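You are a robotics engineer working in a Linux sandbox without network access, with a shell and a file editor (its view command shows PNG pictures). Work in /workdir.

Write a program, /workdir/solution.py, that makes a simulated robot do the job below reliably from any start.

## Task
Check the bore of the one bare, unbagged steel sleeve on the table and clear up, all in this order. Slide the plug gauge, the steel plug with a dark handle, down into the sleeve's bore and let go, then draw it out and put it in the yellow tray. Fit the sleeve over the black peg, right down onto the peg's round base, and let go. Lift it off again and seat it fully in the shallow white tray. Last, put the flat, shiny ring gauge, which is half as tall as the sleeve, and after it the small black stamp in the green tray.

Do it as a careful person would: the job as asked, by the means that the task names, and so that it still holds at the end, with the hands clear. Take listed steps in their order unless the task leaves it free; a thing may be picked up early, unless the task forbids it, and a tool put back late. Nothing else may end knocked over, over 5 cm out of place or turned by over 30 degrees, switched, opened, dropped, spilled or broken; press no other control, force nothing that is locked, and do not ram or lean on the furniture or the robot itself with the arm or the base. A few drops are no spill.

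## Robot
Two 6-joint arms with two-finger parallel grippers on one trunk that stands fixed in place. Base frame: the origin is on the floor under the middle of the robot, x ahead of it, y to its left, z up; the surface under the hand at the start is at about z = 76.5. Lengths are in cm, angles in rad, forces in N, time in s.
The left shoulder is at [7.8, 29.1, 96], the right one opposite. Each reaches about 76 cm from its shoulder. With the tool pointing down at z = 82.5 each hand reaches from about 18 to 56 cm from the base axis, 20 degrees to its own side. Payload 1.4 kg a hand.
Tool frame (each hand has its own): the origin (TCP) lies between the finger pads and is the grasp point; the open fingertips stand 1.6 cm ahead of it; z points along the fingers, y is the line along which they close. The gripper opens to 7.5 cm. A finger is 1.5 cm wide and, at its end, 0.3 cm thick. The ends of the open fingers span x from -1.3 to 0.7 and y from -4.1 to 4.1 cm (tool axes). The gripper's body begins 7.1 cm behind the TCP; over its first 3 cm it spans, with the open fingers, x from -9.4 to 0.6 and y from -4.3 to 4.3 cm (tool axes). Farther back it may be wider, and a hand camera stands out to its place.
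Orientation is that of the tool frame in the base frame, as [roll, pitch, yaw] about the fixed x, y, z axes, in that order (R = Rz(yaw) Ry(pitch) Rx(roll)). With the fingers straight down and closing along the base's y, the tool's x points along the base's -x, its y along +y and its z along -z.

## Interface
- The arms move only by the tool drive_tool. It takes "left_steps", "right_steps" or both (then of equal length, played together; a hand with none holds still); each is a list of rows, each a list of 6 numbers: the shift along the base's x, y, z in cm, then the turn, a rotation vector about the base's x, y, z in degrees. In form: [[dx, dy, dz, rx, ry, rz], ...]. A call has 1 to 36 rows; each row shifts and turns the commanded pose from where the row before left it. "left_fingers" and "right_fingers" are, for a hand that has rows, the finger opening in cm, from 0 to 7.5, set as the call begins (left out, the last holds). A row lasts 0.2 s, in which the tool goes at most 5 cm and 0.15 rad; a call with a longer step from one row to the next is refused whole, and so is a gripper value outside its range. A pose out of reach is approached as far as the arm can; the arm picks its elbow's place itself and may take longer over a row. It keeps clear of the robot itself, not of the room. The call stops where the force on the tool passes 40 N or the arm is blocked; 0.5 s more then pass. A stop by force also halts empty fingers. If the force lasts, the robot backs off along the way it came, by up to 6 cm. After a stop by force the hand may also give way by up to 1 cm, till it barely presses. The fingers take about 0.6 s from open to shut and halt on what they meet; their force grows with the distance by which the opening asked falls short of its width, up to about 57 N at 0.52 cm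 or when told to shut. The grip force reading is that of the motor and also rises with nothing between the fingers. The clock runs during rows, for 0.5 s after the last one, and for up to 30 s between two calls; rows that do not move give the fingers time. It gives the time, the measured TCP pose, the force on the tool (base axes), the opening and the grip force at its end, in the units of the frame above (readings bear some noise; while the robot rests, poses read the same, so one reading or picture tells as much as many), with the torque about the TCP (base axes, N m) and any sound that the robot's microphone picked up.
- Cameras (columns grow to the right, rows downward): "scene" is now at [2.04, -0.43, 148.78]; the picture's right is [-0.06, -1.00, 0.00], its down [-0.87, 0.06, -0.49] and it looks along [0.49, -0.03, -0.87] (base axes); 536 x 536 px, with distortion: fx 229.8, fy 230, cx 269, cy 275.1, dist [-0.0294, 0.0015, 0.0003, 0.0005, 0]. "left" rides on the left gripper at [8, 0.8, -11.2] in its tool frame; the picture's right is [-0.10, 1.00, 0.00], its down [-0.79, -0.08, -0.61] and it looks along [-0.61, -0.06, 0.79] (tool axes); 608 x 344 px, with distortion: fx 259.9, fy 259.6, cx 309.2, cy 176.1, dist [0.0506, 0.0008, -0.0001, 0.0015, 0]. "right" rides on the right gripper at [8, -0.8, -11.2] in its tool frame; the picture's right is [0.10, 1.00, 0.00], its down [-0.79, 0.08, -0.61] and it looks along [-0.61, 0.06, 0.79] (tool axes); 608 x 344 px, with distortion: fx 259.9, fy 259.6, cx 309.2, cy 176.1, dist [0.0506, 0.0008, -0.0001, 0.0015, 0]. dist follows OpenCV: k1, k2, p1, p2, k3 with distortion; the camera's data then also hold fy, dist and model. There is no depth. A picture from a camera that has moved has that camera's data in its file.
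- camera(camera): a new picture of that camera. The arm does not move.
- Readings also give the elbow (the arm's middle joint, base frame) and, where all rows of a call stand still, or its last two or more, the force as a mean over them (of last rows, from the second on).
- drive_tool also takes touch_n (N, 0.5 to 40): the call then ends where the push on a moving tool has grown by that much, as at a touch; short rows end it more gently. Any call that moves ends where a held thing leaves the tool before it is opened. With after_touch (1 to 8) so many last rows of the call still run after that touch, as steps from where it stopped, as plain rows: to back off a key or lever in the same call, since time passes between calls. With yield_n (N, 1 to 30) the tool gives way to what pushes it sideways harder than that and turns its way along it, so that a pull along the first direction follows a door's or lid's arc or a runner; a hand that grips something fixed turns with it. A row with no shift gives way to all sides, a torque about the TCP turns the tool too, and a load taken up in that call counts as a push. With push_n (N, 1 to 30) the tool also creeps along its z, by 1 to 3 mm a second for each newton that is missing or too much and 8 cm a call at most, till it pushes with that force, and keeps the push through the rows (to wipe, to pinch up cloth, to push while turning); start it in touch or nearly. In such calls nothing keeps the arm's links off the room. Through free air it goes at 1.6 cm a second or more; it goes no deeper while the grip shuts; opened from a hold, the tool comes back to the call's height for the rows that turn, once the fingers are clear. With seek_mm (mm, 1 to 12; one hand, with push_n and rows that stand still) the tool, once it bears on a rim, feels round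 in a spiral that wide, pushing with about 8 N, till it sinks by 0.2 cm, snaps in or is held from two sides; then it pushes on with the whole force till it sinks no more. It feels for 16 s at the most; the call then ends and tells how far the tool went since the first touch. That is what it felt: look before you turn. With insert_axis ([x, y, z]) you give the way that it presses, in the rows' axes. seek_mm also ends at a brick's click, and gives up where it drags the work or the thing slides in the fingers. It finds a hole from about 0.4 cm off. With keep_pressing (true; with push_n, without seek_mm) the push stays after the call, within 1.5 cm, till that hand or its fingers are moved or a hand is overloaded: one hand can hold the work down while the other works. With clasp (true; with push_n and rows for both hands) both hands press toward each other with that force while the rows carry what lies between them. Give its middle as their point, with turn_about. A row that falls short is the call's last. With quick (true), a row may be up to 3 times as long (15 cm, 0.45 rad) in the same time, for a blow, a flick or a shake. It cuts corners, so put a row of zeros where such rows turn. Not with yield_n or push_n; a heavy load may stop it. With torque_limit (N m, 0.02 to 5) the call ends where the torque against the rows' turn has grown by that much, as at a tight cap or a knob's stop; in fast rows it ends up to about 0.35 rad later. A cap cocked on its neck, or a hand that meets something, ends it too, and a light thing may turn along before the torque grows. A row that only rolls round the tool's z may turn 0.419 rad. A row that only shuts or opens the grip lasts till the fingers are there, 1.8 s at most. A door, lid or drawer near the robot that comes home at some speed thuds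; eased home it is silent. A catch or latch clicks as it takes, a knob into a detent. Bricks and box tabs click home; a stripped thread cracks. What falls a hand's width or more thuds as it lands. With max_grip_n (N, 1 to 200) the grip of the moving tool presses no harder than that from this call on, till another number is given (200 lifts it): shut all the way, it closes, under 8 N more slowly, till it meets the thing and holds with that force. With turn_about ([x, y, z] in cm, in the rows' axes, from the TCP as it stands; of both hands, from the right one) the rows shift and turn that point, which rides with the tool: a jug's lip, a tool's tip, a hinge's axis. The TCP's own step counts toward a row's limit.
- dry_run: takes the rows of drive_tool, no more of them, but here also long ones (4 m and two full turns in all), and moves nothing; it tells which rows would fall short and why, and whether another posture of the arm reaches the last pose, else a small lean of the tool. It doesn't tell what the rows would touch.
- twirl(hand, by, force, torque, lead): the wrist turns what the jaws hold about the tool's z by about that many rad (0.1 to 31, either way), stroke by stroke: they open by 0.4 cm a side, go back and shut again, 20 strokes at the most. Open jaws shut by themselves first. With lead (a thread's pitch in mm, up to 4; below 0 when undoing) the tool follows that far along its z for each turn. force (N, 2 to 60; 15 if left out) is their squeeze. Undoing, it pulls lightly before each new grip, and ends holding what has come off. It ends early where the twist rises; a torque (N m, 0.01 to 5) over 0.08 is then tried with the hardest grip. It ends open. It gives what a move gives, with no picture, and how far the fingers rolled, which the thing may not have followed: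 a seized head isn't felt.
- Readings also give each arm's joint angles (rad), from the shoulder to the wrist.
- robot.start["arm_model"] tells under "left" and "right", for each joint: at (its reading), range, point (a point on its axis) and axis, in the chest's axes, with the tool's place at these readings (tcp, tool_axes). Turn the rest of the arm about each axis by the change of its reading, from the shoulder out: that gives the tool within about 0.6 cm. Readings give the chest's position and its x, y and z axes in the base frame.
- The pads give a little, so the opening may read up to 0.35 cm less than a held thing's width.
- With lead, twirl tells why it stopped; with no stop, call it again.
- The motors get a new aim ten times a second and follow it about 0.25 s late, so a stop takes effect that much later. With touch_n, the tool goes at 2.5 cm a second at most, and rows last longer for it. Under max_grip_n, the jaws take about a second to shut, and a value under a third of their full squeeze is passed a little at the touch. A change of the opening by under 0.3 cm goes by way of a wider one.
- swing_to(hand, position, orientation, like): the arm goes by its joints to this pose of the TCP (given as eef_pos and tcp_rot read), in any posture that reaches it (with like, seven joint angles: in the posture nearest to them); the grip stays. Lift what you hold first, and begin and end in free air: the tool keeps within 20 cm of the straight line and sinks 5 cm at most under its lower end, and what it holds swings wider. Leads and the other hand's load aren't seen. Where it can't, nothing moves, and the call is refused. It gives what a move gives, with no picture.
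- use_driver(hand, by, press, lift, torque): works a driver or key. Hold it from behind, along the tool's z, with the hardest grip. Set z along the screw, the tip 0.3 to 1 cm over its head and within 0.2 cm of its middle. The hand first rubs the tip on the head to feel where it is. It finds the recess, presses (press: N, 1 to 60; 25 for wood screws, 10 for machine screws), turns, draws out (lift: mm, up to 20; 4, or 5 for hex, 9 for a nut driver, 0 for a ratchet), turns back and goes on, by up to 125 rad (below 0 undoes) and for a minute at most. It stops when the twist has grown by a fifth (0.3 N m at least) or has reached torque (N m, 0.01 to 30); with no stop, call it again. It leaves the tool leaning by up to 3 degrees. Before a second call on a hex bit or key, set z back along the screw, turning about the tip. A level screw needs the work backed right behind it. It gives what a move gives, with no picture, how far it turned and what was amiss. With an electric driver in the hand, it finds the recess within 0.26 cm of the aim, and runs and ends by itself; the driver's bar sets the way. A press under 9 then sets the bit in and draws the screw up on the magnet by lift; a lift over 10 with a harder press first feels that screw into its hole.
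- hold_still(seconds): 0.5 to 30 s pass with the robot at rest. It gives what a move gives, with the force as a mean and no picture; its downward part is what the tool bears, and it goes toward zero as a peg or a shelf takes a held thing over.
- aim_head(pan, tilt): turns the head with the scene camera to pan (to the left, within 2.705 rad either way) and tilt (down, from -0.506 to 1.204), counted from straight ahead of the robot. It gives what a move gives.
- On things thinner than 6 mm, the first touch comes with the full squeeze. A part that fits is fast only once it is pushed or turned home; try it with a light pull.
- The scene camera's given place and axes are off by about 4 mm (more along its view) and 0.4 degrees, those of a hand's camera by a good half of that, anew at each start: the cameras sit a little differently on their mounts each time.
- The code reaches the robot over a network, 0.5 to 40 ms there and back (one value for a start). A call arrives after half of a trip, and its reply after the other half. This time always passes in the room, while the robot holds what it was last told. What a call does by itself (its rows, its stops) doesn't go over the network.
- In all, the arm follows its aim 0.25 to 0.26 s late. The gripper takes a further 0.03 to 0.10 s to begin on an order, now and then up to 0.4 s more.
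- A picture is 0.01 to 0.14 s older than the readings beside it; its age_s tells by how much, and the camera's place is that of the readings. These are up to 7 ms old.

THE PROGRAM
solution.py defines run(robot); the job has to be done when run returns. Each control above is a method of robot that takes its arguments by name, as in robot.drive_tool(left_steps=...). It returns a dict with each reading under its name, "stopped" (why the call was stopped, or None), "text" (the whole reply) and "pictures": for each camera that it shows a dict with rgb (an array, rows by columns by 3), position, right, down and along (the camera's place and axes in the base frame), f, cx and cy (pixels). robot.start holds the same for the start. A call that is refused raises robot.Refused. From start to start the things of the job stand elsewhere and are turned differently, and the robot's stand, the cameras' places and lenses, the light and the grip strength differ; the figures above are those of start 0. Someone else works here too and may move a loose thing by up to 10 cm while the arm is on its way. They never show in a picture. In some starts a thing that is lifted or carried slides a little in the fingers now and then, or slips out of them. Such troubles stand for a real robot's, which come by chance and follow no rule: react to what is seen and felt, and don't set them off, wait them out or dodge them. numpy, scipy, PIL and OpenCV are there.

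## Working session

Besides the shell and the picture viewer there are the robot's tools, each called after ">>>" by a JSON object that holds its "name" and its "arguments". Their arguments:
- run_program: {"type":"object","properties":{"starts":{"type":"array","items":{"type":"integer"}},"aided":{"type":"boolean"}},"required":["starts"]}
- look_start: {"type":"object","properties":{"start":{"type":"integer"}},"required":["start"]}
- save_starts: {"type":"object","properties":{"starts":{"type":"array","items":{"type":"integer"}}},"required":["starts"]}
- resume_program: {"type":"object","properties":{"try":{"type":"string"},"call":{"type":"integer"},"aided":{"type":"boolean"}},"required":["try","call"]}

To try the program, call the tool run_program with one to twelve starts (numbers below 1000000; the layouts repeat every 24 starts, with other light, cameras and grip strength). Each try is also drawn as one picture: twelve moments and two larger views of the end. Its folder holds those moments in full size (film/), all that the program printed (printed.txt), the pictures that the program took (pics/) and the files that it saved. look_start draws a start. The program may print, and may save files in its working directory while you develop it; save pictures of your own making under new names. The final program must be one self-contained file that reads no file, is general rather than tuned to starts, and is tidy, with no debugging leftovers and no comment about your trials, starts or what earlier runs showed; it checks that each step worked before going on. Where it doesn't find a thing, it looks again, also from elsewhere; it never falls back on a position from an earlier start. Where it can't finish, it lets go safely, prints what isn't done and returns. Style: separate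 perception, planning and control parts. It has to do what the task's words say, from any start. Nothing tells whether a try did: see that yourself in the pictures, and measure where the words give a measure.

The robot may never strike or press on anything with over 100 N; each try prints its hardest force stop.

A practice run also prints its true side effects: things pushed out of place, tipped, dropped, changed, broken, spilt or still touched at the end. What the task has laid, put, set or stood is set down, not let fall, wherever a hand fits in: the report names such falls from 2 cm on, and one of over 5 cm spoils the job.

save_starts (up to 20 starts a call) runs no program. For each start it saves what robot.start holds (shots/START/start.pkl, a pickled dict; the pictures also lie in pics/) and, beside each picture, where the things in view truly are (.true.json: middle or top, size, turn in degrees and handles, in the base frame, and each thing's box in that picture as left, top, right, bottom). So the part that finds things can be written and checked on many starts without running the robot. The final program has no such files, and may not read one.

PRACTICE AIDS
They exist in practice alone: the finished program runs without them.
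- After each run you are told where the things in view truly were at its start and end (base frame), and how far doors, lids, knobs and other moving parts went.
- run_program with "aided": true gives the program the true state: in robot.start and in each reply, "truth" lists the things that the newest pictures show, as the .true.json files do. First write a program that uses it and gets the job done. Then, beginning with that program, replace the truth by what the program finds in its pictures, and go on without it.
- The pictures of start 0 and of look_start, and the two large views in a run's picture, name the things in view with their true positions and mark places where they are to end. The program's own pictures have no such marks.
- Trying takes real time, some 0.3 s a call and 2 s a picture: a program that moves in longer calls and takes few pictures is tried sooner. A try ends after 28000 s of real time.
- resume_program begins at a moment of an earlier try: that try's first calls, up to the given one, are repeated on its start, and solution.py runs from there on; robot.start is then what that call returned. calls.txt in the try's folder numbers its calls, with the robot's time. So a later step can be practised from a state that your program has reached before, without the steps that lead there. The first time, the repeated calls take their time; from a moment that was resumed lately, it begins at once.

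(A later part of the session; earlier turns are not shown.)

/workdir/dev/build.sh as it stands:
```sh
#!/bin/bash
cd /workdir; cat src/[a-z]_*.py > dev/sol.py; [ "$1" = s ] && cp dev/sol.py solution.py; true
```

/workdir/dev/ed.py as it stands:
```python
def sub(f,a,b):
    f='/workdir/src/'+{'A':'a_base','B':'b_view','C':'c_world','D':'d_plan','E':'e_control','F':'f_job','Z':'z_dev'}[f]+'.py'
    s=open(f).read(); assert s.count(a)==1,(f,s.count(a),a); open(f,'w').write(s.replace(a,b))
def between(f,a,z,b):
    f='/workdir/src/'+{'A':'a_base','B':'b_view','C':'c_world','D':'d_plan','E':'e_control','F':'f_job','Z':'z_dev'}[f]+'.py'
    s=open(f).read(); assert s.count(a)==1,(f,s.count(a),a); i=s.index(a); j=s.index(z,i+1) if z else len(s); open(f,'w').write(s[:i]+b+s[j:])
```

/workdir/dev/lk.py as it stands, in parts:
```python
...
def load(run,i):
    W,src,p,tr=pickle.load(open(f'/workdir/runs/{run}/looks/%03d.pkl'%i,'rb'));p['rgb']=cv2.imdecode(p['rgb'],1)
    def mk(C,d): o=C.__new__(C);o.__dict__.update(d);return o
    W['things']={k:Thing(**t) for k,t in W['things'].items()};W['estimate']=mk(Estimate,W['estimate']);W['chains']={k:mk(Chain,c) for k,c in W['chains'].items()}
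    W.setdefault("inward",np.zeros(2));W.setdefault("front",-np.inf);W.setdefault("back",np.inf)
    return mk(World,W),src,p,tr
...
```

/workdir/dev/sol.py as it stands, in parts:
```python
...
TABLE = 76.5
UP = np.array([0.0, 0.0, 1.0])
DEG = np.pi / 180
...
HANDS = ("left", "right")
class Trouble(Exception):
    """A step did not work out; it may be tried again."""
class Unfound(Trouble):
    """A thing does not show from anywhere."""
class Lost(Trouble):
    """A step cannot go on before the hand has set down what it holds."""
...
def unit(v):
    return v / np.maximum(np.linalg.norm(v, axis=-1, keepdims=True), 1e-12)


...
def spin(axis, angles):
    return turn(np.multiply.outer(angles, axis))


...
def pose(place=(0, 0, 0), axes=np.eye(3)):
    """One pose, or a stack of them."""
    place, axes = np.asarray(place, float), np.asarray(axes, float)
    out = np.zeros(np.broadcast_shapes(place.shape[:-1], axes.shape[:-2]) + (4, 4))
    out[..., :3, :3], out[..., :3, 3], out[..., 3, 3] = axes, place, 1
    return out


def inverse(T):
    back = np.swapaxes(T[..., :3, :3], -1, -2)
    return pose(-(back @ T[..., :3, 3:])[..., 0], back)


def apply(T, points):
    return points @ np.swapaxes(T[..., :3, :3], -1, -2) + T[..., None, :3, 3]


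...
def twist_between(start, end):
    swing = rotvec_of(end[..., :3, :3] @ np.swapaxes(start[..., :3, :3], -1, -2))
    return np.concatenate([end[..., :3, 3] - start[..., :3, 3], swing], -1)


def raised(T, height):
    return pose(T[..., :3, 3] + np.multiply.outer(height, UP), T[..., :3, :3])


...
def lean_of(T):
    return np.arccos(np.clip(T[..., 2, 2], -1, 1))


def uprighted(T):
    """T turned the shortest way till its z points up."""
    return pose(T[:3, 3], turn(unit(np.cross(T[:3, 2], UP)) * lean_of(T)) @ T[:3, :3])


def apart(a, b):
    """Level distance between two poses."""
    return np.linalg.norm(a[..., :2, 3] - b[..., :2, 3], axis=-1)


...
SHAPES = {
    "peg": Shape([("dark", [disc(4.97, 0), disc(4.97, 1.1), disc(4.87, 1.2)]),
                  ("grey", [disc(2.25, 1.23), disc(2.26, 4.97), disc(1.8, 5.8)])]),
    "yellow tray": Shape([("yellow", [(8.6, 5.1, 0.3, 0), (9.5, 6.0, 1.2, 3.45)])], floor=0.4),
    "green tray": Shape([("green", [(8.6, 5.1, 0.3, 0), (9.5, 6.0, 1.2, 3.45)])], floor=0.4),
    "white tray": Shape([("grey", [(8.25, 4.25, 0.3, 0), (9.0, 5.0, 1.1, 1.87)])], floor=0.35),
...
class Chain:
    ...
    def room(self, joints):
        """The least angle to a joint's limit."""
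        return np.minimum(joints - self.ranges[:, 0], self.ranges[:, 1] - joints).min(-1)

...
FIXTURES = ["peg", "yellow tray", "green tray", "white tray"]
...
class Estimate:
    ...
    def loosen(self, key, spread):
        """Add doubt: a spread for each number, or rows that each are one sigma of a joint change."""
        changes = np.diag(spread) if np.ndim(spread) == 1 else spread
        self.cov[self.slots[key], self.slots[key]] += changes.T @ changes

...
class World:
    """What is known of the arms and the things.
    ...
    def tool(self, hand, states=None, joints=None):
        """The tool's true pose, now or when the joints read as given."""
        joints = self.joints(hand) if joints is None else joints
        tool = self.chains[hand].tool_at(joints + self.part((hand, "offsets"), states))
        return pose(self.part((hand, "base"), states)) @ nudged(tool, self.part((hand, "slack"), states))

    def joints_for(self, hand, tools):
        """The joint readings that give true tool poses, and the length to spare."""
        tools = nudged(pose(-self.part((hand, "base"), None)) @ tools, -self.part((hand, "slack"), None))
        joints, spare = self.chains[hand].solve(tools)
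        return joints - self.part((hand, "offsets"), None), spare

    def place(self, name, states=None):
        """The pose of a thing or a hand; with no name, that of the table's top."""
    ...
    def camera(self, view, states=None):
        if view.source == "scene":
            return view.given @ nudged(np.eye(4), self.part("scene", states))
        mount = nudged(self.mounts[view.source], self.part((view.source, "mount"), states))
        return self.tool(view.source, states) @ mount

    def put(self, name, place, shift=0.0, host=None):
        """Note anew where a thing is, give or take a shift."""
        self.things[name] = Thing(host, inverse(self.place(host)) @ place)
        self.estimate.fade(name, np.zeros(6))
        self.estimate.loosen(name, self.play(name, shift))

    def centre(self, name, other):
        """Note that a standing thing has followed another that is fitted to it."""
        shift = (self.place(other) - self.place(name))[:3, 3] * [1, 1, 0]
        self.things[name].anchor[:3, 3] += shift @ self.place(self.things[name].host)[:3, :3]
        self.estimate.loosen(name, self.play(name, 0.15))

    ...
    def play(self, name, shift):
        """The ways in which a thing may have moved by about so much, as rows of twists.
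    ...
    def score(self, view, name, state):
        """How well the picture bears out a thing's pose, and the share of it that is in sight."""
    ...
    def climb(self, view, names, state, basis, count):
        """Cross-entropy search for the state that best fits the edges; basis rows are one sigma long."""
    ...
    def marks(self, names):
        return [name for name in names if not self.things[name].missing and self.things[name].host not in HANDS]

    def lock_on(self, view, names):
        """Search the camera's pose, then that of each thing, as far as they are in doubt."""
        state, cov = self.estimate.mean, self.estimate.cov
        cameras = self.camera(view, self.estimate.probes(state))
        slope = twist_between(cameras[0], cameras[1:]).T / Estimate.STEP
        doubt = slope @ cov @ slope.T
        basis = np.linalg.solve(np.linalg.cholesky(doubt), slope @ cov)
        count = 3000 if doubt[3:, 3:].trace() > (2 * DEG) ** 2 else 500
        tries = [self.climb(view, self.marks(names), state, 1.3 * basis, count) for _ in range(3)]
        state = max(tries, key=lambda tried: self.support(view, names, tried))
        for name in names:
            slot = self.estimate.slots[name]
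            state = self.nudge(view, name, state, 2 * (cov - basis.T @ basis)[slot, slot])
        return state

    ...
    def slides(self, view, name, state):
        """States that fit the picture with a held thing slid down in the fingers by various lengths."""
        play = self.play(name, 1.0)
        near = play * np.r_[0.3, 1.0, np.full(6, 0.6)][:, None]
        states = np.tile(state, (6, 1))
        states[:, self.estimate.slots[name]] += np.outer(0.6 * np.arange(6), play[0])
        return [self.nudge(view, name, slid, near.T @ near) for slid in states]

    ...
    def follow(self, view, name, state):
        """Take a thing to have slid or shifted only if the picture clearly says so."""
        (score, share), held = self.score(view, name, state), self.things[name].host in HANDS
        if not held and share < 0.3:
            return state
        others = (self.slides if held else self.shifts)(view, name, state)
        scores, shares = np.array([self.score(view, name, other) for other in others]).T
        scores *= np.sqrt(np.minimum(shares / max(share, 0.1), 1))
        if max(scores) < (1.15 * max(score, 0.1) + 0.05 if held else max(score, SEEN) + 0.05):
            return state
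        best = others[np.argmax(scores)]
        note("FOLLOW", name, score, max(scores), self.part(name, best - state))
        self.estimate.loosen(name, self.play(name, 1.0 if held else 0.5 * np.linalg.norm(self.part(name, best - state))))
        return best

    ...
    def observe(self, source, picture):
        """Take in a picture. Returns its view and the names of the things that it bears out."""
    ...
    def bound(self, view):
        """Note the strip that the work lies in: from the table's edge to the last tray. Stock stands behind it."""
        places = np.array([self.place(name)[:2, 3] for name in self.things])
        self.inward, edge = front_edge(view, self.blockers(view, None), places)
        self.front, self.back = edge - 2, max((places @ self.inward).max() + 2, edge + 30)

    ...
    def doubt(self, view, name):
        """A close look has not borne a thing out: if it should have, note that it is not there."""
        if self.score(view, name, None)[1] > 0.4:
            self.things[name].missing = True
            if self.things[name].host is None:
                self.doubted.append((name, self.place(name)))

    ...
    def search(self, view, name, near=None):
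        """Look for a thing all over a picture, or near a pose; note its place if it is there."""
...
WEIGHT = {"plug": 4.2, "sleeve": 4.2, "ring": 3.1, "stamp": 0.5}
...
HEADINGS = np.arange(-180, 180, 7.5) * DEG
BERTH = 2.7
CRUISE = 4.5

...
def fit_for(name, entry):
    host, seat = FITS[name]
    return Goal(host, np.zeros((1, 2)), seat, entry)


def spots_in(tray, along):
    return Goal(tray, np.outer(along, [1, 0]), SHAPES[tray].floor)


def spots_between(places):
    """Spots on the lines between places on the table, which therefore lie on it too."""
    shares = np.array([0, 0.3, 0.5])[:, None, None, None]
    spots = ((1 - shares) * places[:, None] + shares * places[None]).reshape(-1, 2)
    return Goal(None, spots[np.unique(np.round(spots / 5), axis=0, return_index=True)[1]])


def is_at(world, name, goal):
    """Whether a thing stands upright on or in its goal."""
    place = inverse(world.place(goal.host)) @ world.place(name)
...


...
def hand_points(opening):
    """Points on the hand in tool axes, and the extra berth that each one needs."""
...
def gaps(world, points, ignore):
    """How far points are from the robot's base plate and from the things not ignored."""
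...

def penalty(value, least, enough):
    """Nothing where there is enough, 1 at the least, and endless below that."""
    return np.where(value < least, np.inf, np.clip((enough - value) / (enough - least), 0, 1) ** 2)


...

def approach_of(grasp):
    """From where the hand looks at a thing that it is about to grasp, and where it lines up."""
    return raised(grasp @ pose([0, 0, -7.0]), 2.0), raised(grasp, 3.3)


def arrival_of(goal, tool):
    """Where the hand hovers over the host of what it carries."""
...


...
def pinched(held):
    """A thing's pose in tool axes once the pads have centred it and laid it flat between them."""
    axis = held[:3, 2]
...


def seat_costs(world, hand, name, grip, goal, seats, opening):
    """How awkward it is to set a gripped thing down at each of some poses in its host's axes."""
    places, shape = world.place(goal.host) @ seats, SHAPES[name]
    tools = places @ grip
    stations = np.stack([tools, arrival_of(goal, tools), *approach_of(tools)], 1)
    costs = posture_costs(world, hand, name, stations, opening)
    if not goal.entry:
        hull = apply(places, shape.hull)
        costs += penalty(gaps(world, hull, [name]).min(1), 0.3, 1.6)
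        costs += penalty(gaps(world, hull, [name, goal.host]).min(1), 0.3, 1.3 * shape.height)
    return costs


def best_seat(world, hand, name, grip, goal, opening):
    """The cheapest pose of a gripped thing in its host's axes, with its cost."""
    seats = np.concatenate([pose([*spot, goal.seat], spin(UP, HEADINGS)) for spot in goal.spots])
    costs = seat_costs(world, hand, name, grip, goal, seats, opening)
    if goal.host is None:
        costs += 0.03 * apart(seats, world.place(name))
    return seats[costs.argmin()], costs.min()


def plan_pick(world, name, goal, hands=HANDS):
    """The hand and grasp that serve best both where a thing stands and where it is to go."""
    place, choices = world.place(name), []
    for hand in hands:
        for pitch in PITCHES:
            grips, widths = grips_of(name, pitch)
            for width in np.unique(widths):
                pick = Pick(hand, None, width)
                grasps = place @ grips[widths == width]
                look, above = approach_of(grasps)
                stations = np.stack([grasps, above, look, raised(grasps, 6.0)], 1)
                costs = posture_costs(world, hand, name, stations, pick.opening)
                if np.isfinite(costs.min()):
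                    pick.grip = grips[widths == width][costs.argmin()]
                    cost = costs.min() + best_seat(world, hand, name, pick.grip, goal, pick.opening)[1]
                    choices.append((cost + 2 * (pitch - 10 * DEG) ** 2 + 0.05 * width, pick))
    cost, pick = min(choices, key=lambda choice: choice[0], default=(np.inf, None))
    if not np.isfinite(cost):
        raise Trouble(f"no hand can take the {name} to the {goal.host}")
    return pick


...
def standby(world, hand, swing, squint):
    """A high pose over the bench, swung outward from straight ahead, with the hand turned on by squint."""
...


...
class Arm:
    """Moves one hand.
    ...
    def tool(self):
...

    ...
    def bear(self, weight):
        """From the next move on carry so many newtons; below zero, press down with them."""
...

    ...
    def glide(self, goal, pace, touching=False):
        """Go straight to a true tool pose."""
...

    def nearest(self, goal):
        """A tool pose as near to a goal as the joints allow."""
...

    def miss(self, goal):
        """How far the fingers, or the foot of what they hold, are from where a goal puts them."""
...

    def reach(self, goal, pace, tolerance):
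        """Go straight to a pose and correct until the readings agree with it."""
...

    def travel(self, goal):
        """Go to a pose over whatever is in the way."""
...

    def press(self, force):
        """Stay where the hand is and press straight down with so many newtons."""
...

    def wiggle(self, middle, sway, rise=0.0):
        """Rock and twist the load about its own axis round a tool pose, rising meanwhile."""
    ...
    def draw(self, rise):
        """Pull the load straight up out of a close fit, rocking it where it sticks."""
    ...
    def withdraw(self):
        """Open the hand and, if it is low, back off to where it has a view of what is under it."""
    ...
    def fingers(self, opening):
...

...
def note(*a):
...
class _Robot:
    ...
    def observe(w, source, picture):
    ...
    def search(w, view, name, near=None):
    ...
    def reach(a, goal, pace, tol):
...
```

```bash
cd /workdir; mkdir -p dev/old; cp -r src dev/old/src_014; cd dev; cat > /tmp/e1.py <<'EOF'
from ed import *
# planning
between('D','def penalty(','def approach_of','''def penalty(value, limit, least, enough):
    """Nothing where there is enough, 1 at the least, steeply more from there on, and endless past the limit."""
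    cost = np.clip((enough - value) / (enough - least), 0, 1) ** 2 + 4 * np.clip((least - value) / (least - limit), 0, 1)
    return np.where(value < limit, np.inf, cost)


def posture_costs(world, hand, name, stations, opening):
    """How awkward each series of tool poses is; stations has the shape (series, poses, 4, 4)."""
    joints, spare = world.joints_for(hand, stations)
    costs = (penalty(world.chains[hand].room(joints).min(1), 0.02, 0.04, 0.2)
             + 1.5 * penalty(spare.min(1), 0.2, 0.4, 4.0)
             + 0.6 * (joints[:, 0, 4] - np.pi / 2) ** 2 + 0.1 * joints[:, 0, 5] ** 2)
    able = np.isfinite(costs)
    points, berths = hand_points(opening)
    points = apply(stations[able], points)
    free = np.minimum(gaps(world, points, [name]), points[..., 2] - TABLE + 2 * (berths == 0)) - berths
    costs[able] += 2 * penalty(free.min((1, 2), initial=np.inf), -0.3, 0.15, 2.0)
    return costs


''')
between('D','def seat_costs(','def plan_pick','''def seat_costs(world, hand, name, grip, goal, seats, opening):
    """How awkward it is to set a gripped thing down at each of some poses in its host's axes."""
    places, shape = world.place(goal.host) @ seats, SHAPES[name]
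    tools = places @ grip
    stations = np.stack([tools, arrival_of(goal, tools), *approach_of(tools)], 1)
    costs = posture_costs(world, hand, name, stations, opening) + lean_of(seats) / (2 * DEG)
    if not goal.entry:
        hull = apply(places, shape.hull)
        costs += penalty(gaps(world, hull, [name]).min(1), 0.15, 0.3, 1.6)
        costs += penalty(gaps(world, hull, [name, goal.host]).min(1), 0.15, 0.3, 1.3 * shape.height)
    if goal.host is None:
        costs += 0.03 * apart(seats, world.place(name))
    return costs


def best_seat(world, hand, name, grip, goal, opening, tilts=(0.0,)):
    """The cheapest pose of a gripped thing in its host's axes, with its cost.

    Outside a close fit the thing may come down on its edge, tilted about the line between the pads.
    """
    best = np.inf, None
    for tilt in [0.0] if goal.entry else tilts:
        if abs(tilt) / (2 * DEG) < best[0]:
            tilted = pose(axes=spin(grip[:3, 1], tilt))
            tilted = raised(tilted, goal.seat - apply(tilted, SHAPES[name].hull)[:, 2].min())
            seats = np.concatenate([pose([*spot, 0], spin(UP, HEADINGS)) @ tilted for spot in goal.spots])
            costs = seat_costs(world, hand, name, grip, goal, seats, opening)
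            best = min(best, (costs.min(), seats[costs.argmin()]), key=lambda choice: choice[0])
    return best


''')
sub('D',"best_seat(world, hand, name, pick.grip, goal, pick.opening)[1]","best_seat(world, hand, name, pick.grip, goal, pick.opening)[0]")
sub('D',"BERTH = 2.7\n","TILTS = np.array([0, 3, -3, 6, -6, 10, -10]) * DEG\nBERTH = 2.7\n")
# perception
sub('C','''        states = np.tile(state, (6, 1))
        states[:, self.estimate.slots[name]] += np.outer(0.6 * np.arange(6), play[0])
''','''        overlap = SHAPES[name].height - (inverse(self.place(name)) @ self.tool(view.source))[2, 3] + 1.6
        lengths = np.arange(0, max(overlap, 1.0), 0.6)
        states = np.tile(state, (len(lengths), 1))
        states[:, self.estimate.slots[name]] += np.outer(lengths, play[0])
''')
sub('C','''        """Take a thing to have slid or shifted only if the picture clearly says so."""
        (score, share), held = self.score(view, name, state), self.things[name].host in HANDS
        if not held and share < 0.3:
''','''        """Take a thing at the fingers to have slid or shifted only if the picture clearly says so."""
        (score, share), held = self.score(view, name, state), self.things[name].host in HANDS
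        if not held and (share < 0.3 or SHAPES[name].floor or apart(self.place(name), self.tool(view.source)) > 10):
''')
sub('C','''        count = 3000 if doubt[3:, 3:].trace() > (2 * DEG) ** 2 else 500
        tries = [self.climb(view, self.marks(names), state, 1.3 * basis, count) for _ in range(3)]
''','''        count, rounds = (3000, 6) if doubt[3:, 3:].trace() > (2 * DEG) ** 2 else (500, 3)
        tries = [self.climb(view, self.marks(names), state, 1.3 * basis, count) for _ in range(rounds)]
''')
EOF
PYTHONPATH=. python /tmp/e1.py
cat > /workdir/src/f_job.py <<'EOF'


# ======================================================================================
# Control: looking and handling by sight
# ======================================================================================

LOOKOUTS = np.array([(65, 0), (110, -90), (55, -90), (0, -90), (-25, 0), (25, 0), (40, 90), (110, 0)]) * DEG


class Scout:
    """Takes pictures, and moves the hands out of the way or to where they see more."""

    def __init__(self, robot, world, arms):
        self.robot, self.world, self.arms = robot, world, arms

    def look(self, source):
        return self.world.observe(source, self.robot.camera(camera=source)["pictures"][source])

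    def lacking(self, names):
        return [name for name in names if name not in self.world.things or self.world.things[name].missing]

    def park(self, hands=HANDS, lookout=LOOKOUTS[0]):
        for hand in hands:
            arm, goal = self.arms[hand], standby(self.world, hand, *lookout)
            if not arm.load and arm.miss(goal) > 3:
                arm.travel(goal)

    def seek(self, source, names):
        """Take a picture and search it for those of some things whose places are not known."""
        view, _ = self.look(source)
        for name in self.lacking(names):
            self.world.search(view, name)

    def survey(self, names):
        """Find things with the scene camera, failing that with the arms elsewhere, and with their cameras."""
        for count, lookout in enumerate(LOOKOUTS):
            self.park(lookout=lookout)
            for source in ("scene", *HANDS) if count else ["scene"]:
                self.seek(source, names)
                if not self.lacking(names):
                    return

    def find(self, names):
        """Know where things are. If one is nowhere, doubt what was taken for known, and look farther."""
        world = self.world
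        self.seek("scene", SHAPES)
        if self.lacking(names):
            self.survey(names)
        if self.lacking(names):
            world.doubted, world.back = [], np.inf
            for name, thing in world.things.items():
                thing.missing |= name not in FIXTURES and thing.host is None
            self.survey(dict.fromkeys([*names, *world.things]))
        if self.lacking(names):
            raise Unfound(f"cannot find the {' and the '.join(self.lacking(names))}")

    def sight(self, hand, name):
        """Make sure with a hand's camera where a thing is; look round for it if it is not there."""
        world, before = self.world, self.world.place(name)
        view, seen = self.look(hand)
        if name not in seen:
            world.doubt(view, name)
            afar, seen = self.look("scene")
            if name not in seen and not any(world.search(picture, name, near=before) for picture in (view, afar)):
                raise Lost(f"the {name} is not where it was")
        if apart(before, world.place(name)) > 2.0:
            raise Trouble(f"the {name} has been moved")

    def glance(self, hand, name=None):
        """Refine the estimate from close by; a thing must not have gone meanwhile."""
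        self.look(hand)
        if name and self.world.things[name].missing:
            raise Trouble(f"the {name} has been moved")


class Handler:
    """Picks things up and sets them down with one arm. While it sets one down, it keeps its goal and seat."""

    def __init__(self, arm, scout):
        self.arm, self.scout, self.world, self.hand = arm, scout, arm.world, arm.hand
        self.goal = self.seat = None

    # Picking up.

    def approach(self, name, pick):
        """Go to where the hand has a good view of a thing that it is to grasp."""
        self.arm.travel(approach_of(self.world.place(name) @ pick.grip)[0])
        self.scout.sight(self.hand, name)

    def grasp(self, name, goal):
        arm, world = self.arm, self.world
        pick = plan_pick(world, name, goal, [self.hand])
        tolerance = 0.12 if pick.opening - pick.width < 2 else 0.2
        if abs(arm.opening - pick.opening) > 0.3:
            arm.fingers(pick.opening)
        if arm.miss(approach_of(world.place(name) @ pick.grip)[0]) > 2.5:
            self.approach(name, pick)
        for _ in range(3):
            arm.reach(approach_of(world.place(name) @ pick.grip)[1], 1.5, tolerance)
            self.scout.glance(self.hand, name)
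            if arm.miss(approach_of(world.place(name) @ pick.grip)[1]) < 2 * tolerance:
                break
        arm.reach(world.place(name) @ pick.grip, 0.7, tolerance)
        self.scout.glance(self.hand, name)
        arm.reach(world.place(name) @ pick.grip, 0.7, 1.5 * tolerance)
        held = pinched(inverse(arm.tool) @ world.place(name))
        arm.fingers(0.0)
        if abs(arm.opening - pick.width) > 0.45:
            raise Trouble(f"the fingers did not close on the {name}")
        world.put(name, arm.tool @ held, 0.08, self.hand)

    def lift(self, host):
        """Lift what the hand has grasped clear of its host."""
        arm, start = self.arm, self.arm.tool
        arm.bear(WEIGHT[arm.load])
        if host and not SHAPES[host].floor:
            arm.draw(SHAPES[host].height - 1.0)
        else:
            arm.glide(raised(start, 1.2), 0.4)
        arm.glide(raised(start, 5.7), 0.7)
        note("lift", twist_between(start, arm.tool), arm.lag.mean[-1:])
        self.scout.glance(self.hand)

    # Setting down.

    def over_seat(self, height=0.0, aside=np.zeros(3)):
        """The tool pose that holds the load so high over its seat."""
        return pose(height * UP + aside) @ self.world.place(self.goal.host) @ self.seat @ inverse(self.arm.held())

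    @property
    def height(self):
        """How high the load is over its seat."""
        return (inverse(self.world.place(self.goal.host)) @ self.world.place(self.arm.load) - self.seat)[2, 3]

    def carry(self):
        """Choose a seat and bring the load over it."""
        arm, goal, name = self.arm, self.goal, self.arm.load
        for _ in range(3):
            cost, self.seat = best_seat(self.world, self.hand, name, inverse(arm.held()), goal, arm.release_width, TILTS)
            if not np.isfinite(cost):
                raise Lost(f"the {name} cannot be set down as it is held")
            note("seat", cost, self.seat[:3, 3], lean_of(self.seat) / DEG)
            arm.travel(arrival_of(goal, self.over_seat()))
            (self.scout.sight if goal.host else self.scout.glance)(self.hand, goal.host)
            grip = inverse(arm.held())
            if seat_costs(self.world, self.hand, name, grip, goal, self.seat[None], arm.release_width)[0] < cost + 1:
                break

    def align(self, height, tolerance, aside=np.zeros(3)):
        for _ in range(3):
            self.arm.reach(self.over_seat(height, aside), 0.6, tolerance)
            self.scout.glance(self.hand, self.goal.host)
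            if self.arm.miss(self.over_seat(height, aside)) < 1.6 * tolerance:
                break

    def lower(self):
        """Lower the load onto a floor."""
        self.align(self.goal.depth + 0.8, 0.25)
        self.align(1.0, 0.25)
        for _ in range(3):
            self.arm.glide(self.over_seat(-0.25), 0.3, touching=True)
            note("down", self.height, twist_between(self.arm.tool, self.over_seat()))
            if self.height < 0.35:
                break
            self.scout.glance(self.hand)

    def enter(self):
        """Start the load into a close fit: on the rim it is rocked, then lifted and lined up anew."""
        arm, goal = self.arm, self.goal
        if goal.depth > goal.entry + 0.5:
            self.align(goal.depth + 0.7, 0.15)
        for attempt in range(6):
            aside = 0.2 * (attempt > 0) * spin(UP, 2.4 * (attempt - 1)) @ unit(arm.tool[:3, 0] * [1, 1, 0])
            arm.bear(WEIGHT[arm.load])
            self.align(goal.entry + 0.55, 0.12, aside)
            arm.glide(self.over_seat(goal.entry - 0.9, aside), 0.25, touching=True)
            note("enter", self.height, twist_between(arm.tool, self.over_seat()))
            if self.height > goal.entry - 0.4:
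                arm.bear(0.0)
                arm.wiggle(self.over_seat(self.height, aside), 2.5 * DEG, -0.2)
                note("rock", self.height, twist_between(arm.tool, self.over_seat()))
            if self.height < goal.entry - 0.4:
                return
        raise Trouble(f"the {arm.load} does not go into the fit")

    def fit(self):
        """Slide the load home, rocking it where it sticks. Its host is loose and follows it."""
        arm, host = self.arm, self.goal.host
        self.enter()
        self.world.centre(host, arm.load)
        for sway in (0.0, 1.0, 1.0, 1.5, 1.5, 2.2, 3.0):
            if sway:
                arm.bear(-2.0 * sway)
                arm.wiggle(self.over_seat(self.height), sway * DEG, -min(self.height, 0.6))
            else:
                arm.glide(self.over_seat(-0.2), 0.3, touching=True)
            note("wiggle", self.height, twist_between(arm.tool, self.over_seat()))
            self.world.centre(host, arm.load)
            if self.height < 0.3:
                break
            self.scout.glance(self.hand)

    def let_go(self, resting, host):
        """Open the hand on a thing that rests on its host, and back away."""
        self.arm.press(0.0)
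        self.world.put(self.arm.load, resting, 0.2, host)
        self.arm.withdraw()

    def set_down(self, goal):
        world, name, self.goal = self.world, self.arm.load, goal
        self.carry()
        (self.fit if goal.entry else self.lower)()
        self.arm.press(3.0)
        self.scout.glance(self.hand)
        note("seated", self.height)
        if self.height > 0.4:
            raise Trouble(f"the {name} does not go right down")
        resting = world.place(goal.host) @ self.seat if goal.entry else uprighted(world.place(name))
        self.let_go(raised(resting, TABLE + goal.seat - resting[2, 3]), goal.host)
        if goal.entry:
            world.put(name, resting, 0.03, goal.host)
            world.estimate.loosen(goal.host, world.play(goal.host, 0.25))
        self.scout.sight(self.hand, name)

    # After a trouble.

    def back_off(self, name):
        """Get the hand into free air, and learn what has become of a thing."""
        arm, world = self.arm, self.world
        if arm.load:
            if world.place(arm.load)[2, 3] < TABLE + 6:
                arm.draw(TABLE + 6.5 - world.place(arm.load)[2, 3])
            self.scout.glance(self.hand)
        elif arm.tool[2, 3] < TABLE + 20:
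            arm.withdraw()
            view, _ = self.scout.look(self.hand)
            if name in world.things and world.things[name].missing:
                world.search(view, name, near=world.place(name))

    def set_down_below(self):
        arm = self.arm
        with suppress(Trouble):
            arm.glide(arm.nearest(raised(arm.tool, TABLE - self.world.place(arm.load)[2, 3])), 0.3, touching=True)
        if arm.load:
            self.let_go(self.world.place(arm.load), None)


# ======================================================================================
# The job
# ======================================================================================

ALONG = np.arange(-4.5, 4.6, 1.5)
STEPS = [
    ("slide the plug gauge into the sleeve", "plug", fit_for("plug", entry=2.2)),
    ("put the plug gauge in the yellow tray", "plug", spots_in("yellow tray", ALONG)),
    ("fit the sleeve over the peg", "sleeve", fit_for("sleeve", entry=4.6)),
    ("seat the sleeve in the white tray", "sleeve", spots_in("white tray", 0.9 * ALONG)),
    ("put the ring gauge in the green tray", "ring", spots_in("green tray", [-4, -3.2, 3.2, 4])),
    ("put the stamp in the green tray", "stamp", spots_in("green tray", ALONG)),
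]
ATTEMPTS = 8


class Job:
    def __init__(self, robot):
        self.robot, self.world = robot, World(robot.start)
        arms = {hand: Arm(robot, self.world, hand) for hand in HANDS}
        self.scout = Scout(robot, self.world, arms)
        self.handlers = {hand: Handler(arm, self.scout) for hand, arm in arms.items()}
        self.aside, self.done = None, 0

    def holder(self):
        return next((handler for handler in self.handlers.values() if handler.arm.load), None)

    def approach(self, name, goal):
        """Bring the best hand to a thing, with the other one out of the way."""
        pick = plan_pick(self.world, name, goal)
        self.scout.park([hand for hand in HANDS if hand != pick.hand])
        self.handlers[pick.hand].approach(name, pick)
        return self.handlers[pick.hand]

    def transfer(self, name, goal):
        if not self.holder():
            self.scout.find([goal.host, name])
            handler = self.approach(name, goal)
            host = self.world.things[name].host
            handler.grasp(name, goal)
            handler.lift(host)
        self.holder().set_down(goal)
        if not is_at(self.world, name, goal):
            raise Trouble(f"the {name} has not stayed in its place")

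    def recover(self, name, regrasp):
        for handler in self.handlers.values():
            handler.back_off(name)
        if regrasp and self.holder():
            self.holder().set_down(self.aside)

    def attempt(self, words, name, goal):
        """Do one step, trying again after troubles; returns whether it is done."""
        trouble = None
        for count in range(ATTEMPTS):
            try:
                if trouble:
                    self.recover(name, regrasp=isinstance(trouble, Lost) or count % 3 == 0)
                self.transfer(name, goal)
                return True
            except Trouble as error:
                trouble = error
                print(f"Trying to {words}: {trouble}.")
                if isinstance(trouble, Unfound):
                    break
        return False

    def holds(self, name, goal, seen):
        """Whether a thing is still where it was put, as seen from afar or else from close by."""
        if name not in seen:
            with suppress(Trouble):
                self.approach(name, goal)
        return is_at(self.world, name, goal)

    def first_undone(self):
        """The number of the first step whose result has not held."""
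        self.scout.park()
        _, seen = self.scout.look("scene")
        return next((k for k, (_, name, goal) in enumerate(STEPS)
                     if not goal.entry and not self.holds(name, goal, seen)), len(STEPS))

    def work(self):
        """Do the steps in order, and do them again from the first one whose result has not held."""
        self.scout.survey(FIXTURES)
        if not self.world.things:
            raise Unfound("cannot find the trays and the peg")
        self.world.bound(self.scout.look("scene")[0])
        self.scout.survey(SHAPES)
        self.aside = spots_between(np.array([self.world.place(name)[:2, 3] for name in self.world.things]))
        for _ in range(3):
            while self.done < len(STEPS):
                if not self.attempt(*STEPS[self.done]):
                    return
                self.done += 1
            self.done = self.first_undone()
            if self.done == len(STEPS):
                return

    def clear(self, handler):
        """Empty a hand, on a free spot or else straight below, and take it out of the way."""
        with suppress(Trouble, self.robot.Refused):
            if handler.arm.load:
                self.recover(handler.arm.load, regrasp=True)
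        with suppress(Trouble, self.robot.Refused):
            if handler.arm.load:
                handler.set_down_below()
            if handler.arm.tool[2, 3] < TABLE + 11:
                handler.arm.withdraw()
            self.scout.park([handler.hand])

    def run(self):
        try:
            self.work()
        except (Trouble, self.robot.Refused) as trouble:
            print(f"Cannot go on: {trouble}.")
        for handler in self.handlers.values():
            self.clear(handler)
        for words, _, _ in STEPS[self.done:]:
            print(f"Not done: {words}.")


def run(robot):
    Job(robot).run()
EOF
cd /workdir; dev/build.sh; cat dev/t5.py; cat dev/lk.py
```

```text
from dv import *
L={}
for s in range(64):
    L.setdefault(s%24,{});truth(json.load(open(f'shots/{s}/pics/000_scene.true.json'))['things'],L[s%24])
    for h in HANDS: truth(json.load(open(f'shots/{s}/pics/000_{h}.true.json'))['things'],L[s%24])
for s in range(24):
    w=World(pickle.load(open(f'shots/{s}/start.pkl','rb')));T=L[s];out=[];t0=time.time()
    for n in T: w.put(n,T[n],0.0)
    for words,n,g in STEPS:
        if n not in T or g.host not in T: out.append('-');continue
        try:
            p=plan_pick(w,n,g);G=w.place(n)@p.grip;seat,c=best_seat(w,p.hand,n,p.grip,g,p.opening);H=w.place(g.host)@seat@p.grip
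            out.append('%s p%.0f h%.0f>%.0f c%.1f'%(p.hand[0],180-lean_of(G)/DEG,np.arctan2(-G[0,1],G[1,1])/DEG,np.arctan2(-H[0,1],H[1,1])/DEG,c));w.put(n,w.place(g.host)@seat,0.0,g.host)
        except Trouble as e: out.append('FAIL')
    print(s,' | '.join(out),'%.0fs'%(time.time()-t0))
from dv import *
def load(run,i):
    W,src,p,tr=pickle.load(open(f'/workdir/runs/{run}/looks/%03d.pkl'%i,'rb'));p['rgb']=cv2.imdecode(p['rgb'],1)
    def mk(C,d): o=C.__new__(C);o.__dict__.update(d);return o
    W['things']={k:Thing(**t) for k,t in W['things'].items()};W['estimate']=mk(Estimate,W['estimate']);W['chains']={k:mk(Chain,c) for k,c in W['chains'].items()}
    W.setdefault("inward",np.zeros(2));W.setdefault("front",-np.inf);W.setdefault("back",np.inf)
    return mk(World,W),src,p,tr
if __name__=='__main__':
    run=sys.argv[1];K=float(sys.argv[2]);cols=int(sys.argv[3]);ims=[]
    for i in sys.argv[4:]:
        raw=i.endswith('r');i=int(i.rstrip('r'));w,src,p,tr=load(run,i);v,seen=w.observe(src,p);im=draw(v,[],K) if raw else overlay(w,v,seen,K)
        if src!='scene': im=im[:int(230*K),int(100*K):int(510*K)][::-1,::-1].copy()
        cv2.putText(im,str(i),(4,18),0,.6,(255,0,255),2);ims.append(im)
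    grid(ims,cols,'/workdir/view/a.png')
```

```bash
cd /workdir/dev; cat > /tmp/e2.py <<'EOF'
from ed import *
sub('D','''    best = np.inf, None
    for tilt in''','''    best, hull = (np.inf, None), SHAPES[name].hull
    for tilt in''')
sub('D','''raised(tilted, goal.seat - apply(tilted, SHAPES[name].hull)[:, 2].min())''','''raised(tilted, goal.seat + hull[:, 2].min() - apply(tilted, hull)[:, 2].min())''')
EOF
PYTHONPATH=. python /tmp/e2.py; sed -i 's/seat,c=best_seat/c,seat=best_seat/' t5.py; cd ..; dev/build.sh s; OMP_NUM_THREADS=1 PYTHONPATH=dev python dev/t5.py; cd dev; cat > /tmp/t.py <<'EOF'
from lk import *
w,src,p,tr=load('014_start9',42);g=STEPS[3][2]
c,seat=best_seat(w,'right','sleeve',inverse(w.place('sleeve'))@w.tool('right'),g,7.5,TILTS);print(c,seat[:3,3],lean_of(seat)/DEG)
EOF
PYTHONPATH=. python /tmp/t.py
```

```text
Traceback (most recent call last):
  File "/workdir/dev/t5.py", line 1, in <module>
    from dv import *
  File "/workdir/dev/dv.py", line 2, in <module>
    import pickle,json,time,numpy as np,cv2
ModuleNotFoundError: No module named 'cv2'
Traceback (most recent call last):
  File "/tmp/t.py", line 1, in <module>
    from lk import *
  File "/workdir/dev/lk.py", line 1, in <module>
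    from dv import *
  File "/workdir/dev/dv.py", line 2, in <module>
    import pickle,json,time,numpy as np,cv2
ModuleNotFoundError: No module named 'cv2'
```

```bash
cd /workdir; echo $PYTHONPATH; OMP_NUM_THREADS=1 python dev/t5.py; cd dev; cp /tmp/t.py t10.py; python t10.py
```

```text
0 r p0 h15>40 c0.2 | r p5 h40>-11 c0.0 | r p5 h48>22 c1.1 | r p25 h30>22 c0.7 | l p10 h6>-8 c0.3 | l p10 h27>-0 c0.5 12s
1 r p0 h17>50 c0.2 | r p5 h50>0 c0.0 | r p5 h50>22 c1.1 | r p25 h30>22 c0.7 | l p10 h19>-6 c0.3 | l p15 h-26>1 c0.5 10s
2 r p0 h3>32 c0.2 | r p10 h32>-6 c0.0 | r p15 h32>22 c1.3 | r p35 h22>30 c0.8 | l p10 h-2>-72 c0.4 | l p20 h-76>-5 c0.5 9s
3 r p0 h24>49 c0.2 | r p0 h49>-8 c0.0 | r p0 h49>-15 c1.0 | r p20 h22>15 c0.7 | l p10 h-1>-8 c0.3 | l p10 h-57>-8 c0.5 12s
4 r p10 h36>47 c0.3 | r p10 h48>-0 c0.0 | r p25 h47>30 c1.3 | r p40 h30>30 c0.8 | l p10 h-1>-0 c0.3 | l p15 h37>-0 c0.5 10s
5 r p0 h38>46 c0.2 | r p0 h46>4 c0.0 | r p5 h46>37 c1.1 | r p25 h30>22 c0.7 | l p10 h4>-2 c0.3 | l p5 h-103>-2 c0.4 11s
6 r p5 h8>36 c0.3 | r p0 h36>-7 c0.0 | r p15 h44>22 c1.3 | - | l p10 h-20>-10 c0.3 | l p15 h12>-2 c0.5 8s
7 r p0 h26>35 c0.2 | r p0 h35>-7 c0.0 | r p15 h35>22 c1.3 | r p35 h22>30 c0.8 | l p10 h14>-2 c0.3 | l p15 h39>5 c0.5 9s
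8 l p15 h-35>-25 c0.3 | l p30 h-25>-15 c0.1 | l p0 h-25>-8 c1.0 | l p5 h-8>45 c0.5 | l p5 h123>47 c0.3 | l p10 h49>47 c0.5 8s
9 r p0 h18>32 c0.2 | r p25 h32>0 c0.0 | r p25 h32>22 c1.4 | r p45 h22>45 c2.1 | l p25 h6>-9 c0.3 | l p25 h-46>-2 c0.5 6s
10 r p10 h-3>38 c0.3 | r p10 h38>-0 c0.1 | r p15 h38>22 c1.3 | r p35 h22>38 c1.3 | l p10 h-7>2 c0.3 | l p15 h-17>-73 c0.7 9s
11 r p15 h5>37 c0.3 | r p25 h37>-0 c0.0 | r p25 h37>22 c1.4 | r p45 h22>45 c2.2 | l p25 h3>-8 c0.3 | l p30 h-37>-53 c0.9 5s
12 r p0 h12>44 c0.2 | r p0 h44>-15 c0.0 | r p0 h43>-15 c1.0 | - | l p10 h25>-11 c0.3 | l p10 h22>4 c0.5 8s
13 r p0 h18>39 c0.2 | r p0 h39>-1 c0.0 | r p5 h38>38 c1.1 | r p25 h30>22 c0.7 | l p5 h-27>3 c0.3 | l p10 h-109>10 c0.5 10s
14 r p0 h34>40 c0.2 | r p0 h40>-3 c0.0 | r p5 h10>22 c1.1 | r p25 h30>23 c0.7 | l p10 h-20>-7 c0.3 | l p10 h-69>-7 c0.5 10s
15 r p20 h11>42 c0.4 | r p20 h42>1 c0.0 | r p30 h42>30 c1.4 | l p50 h-30>-15 c2.2 | l p25 h5>13 c0.4 | l p30 h-83>-3 c0.6 6s
16 r p0 h23>47 c0.2 | r p10 h47>1 c0.0 | r p15 h47>22 c1.3 | r p35 h22>30 c0.8 | l p5 h59>0 c0.3 | l p15 h-42>-0 c0.5 10s
17 l p25 h-50>-37 c0.4 | r p25 h38>-3 c0.0 | r p20 h39>22 c1.3 | r p40 h22>30 c0.9 | l p10 h8>-6 c0.3 | l p15 h33>16 c0.5 8s
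18 r p5 h7>30 c0.3 | r p0 h30>-11 c0.0 | r p15 h30>22 c1.3 | - | l p10 h2>-7 c0.3 | l p15 h-20>-0 c0.5 7s
19 r p0 h28>40 c0.2 | r p0 h40>-3 c0.0 | r p15 h40>22 c1.3 | - | l p10 h-57>-7 c0.3 | l p15 h-36>-7 c0.5 7s
20 r p5 h9>48 c0.3 | r p10 h48>-4 c0.0 | r p15 h48>22 c1.3 | r p40 h22>30 c0.9 | l p10 h9>-14 c0.3 | l p15 h-54>-6 c0.5 8s
21 r p5 h13>50 c0.3 | r p5 h50>-14 c0.0 | r p5 h49>22 c1.1 | r p25 h30>22 c0.7 | l p10 h-6>-8 c0.3 | l p0 h-108>-90 c0.6 9s
22 l p25 h-32>-24 c0.4 | l p25 h-24>-15 c0.0 | l p0 h-23>-0 c1.0 | l p0 h-0>45 c0.5 | l p5 h118>45 c0.3 | - 5s
23 r p0 h24>43 c0.2 | r p0 h43>-15 c0.0 | r p5 h43>22 c1.1 | r p25 h30>23 c0.7 | l p10 h-1>-6 c0.3 | l p10 h-91>2 c0.5 10s
3.4316166237689907 [-4.05  0.    0.53] 2.9999992172879715
```

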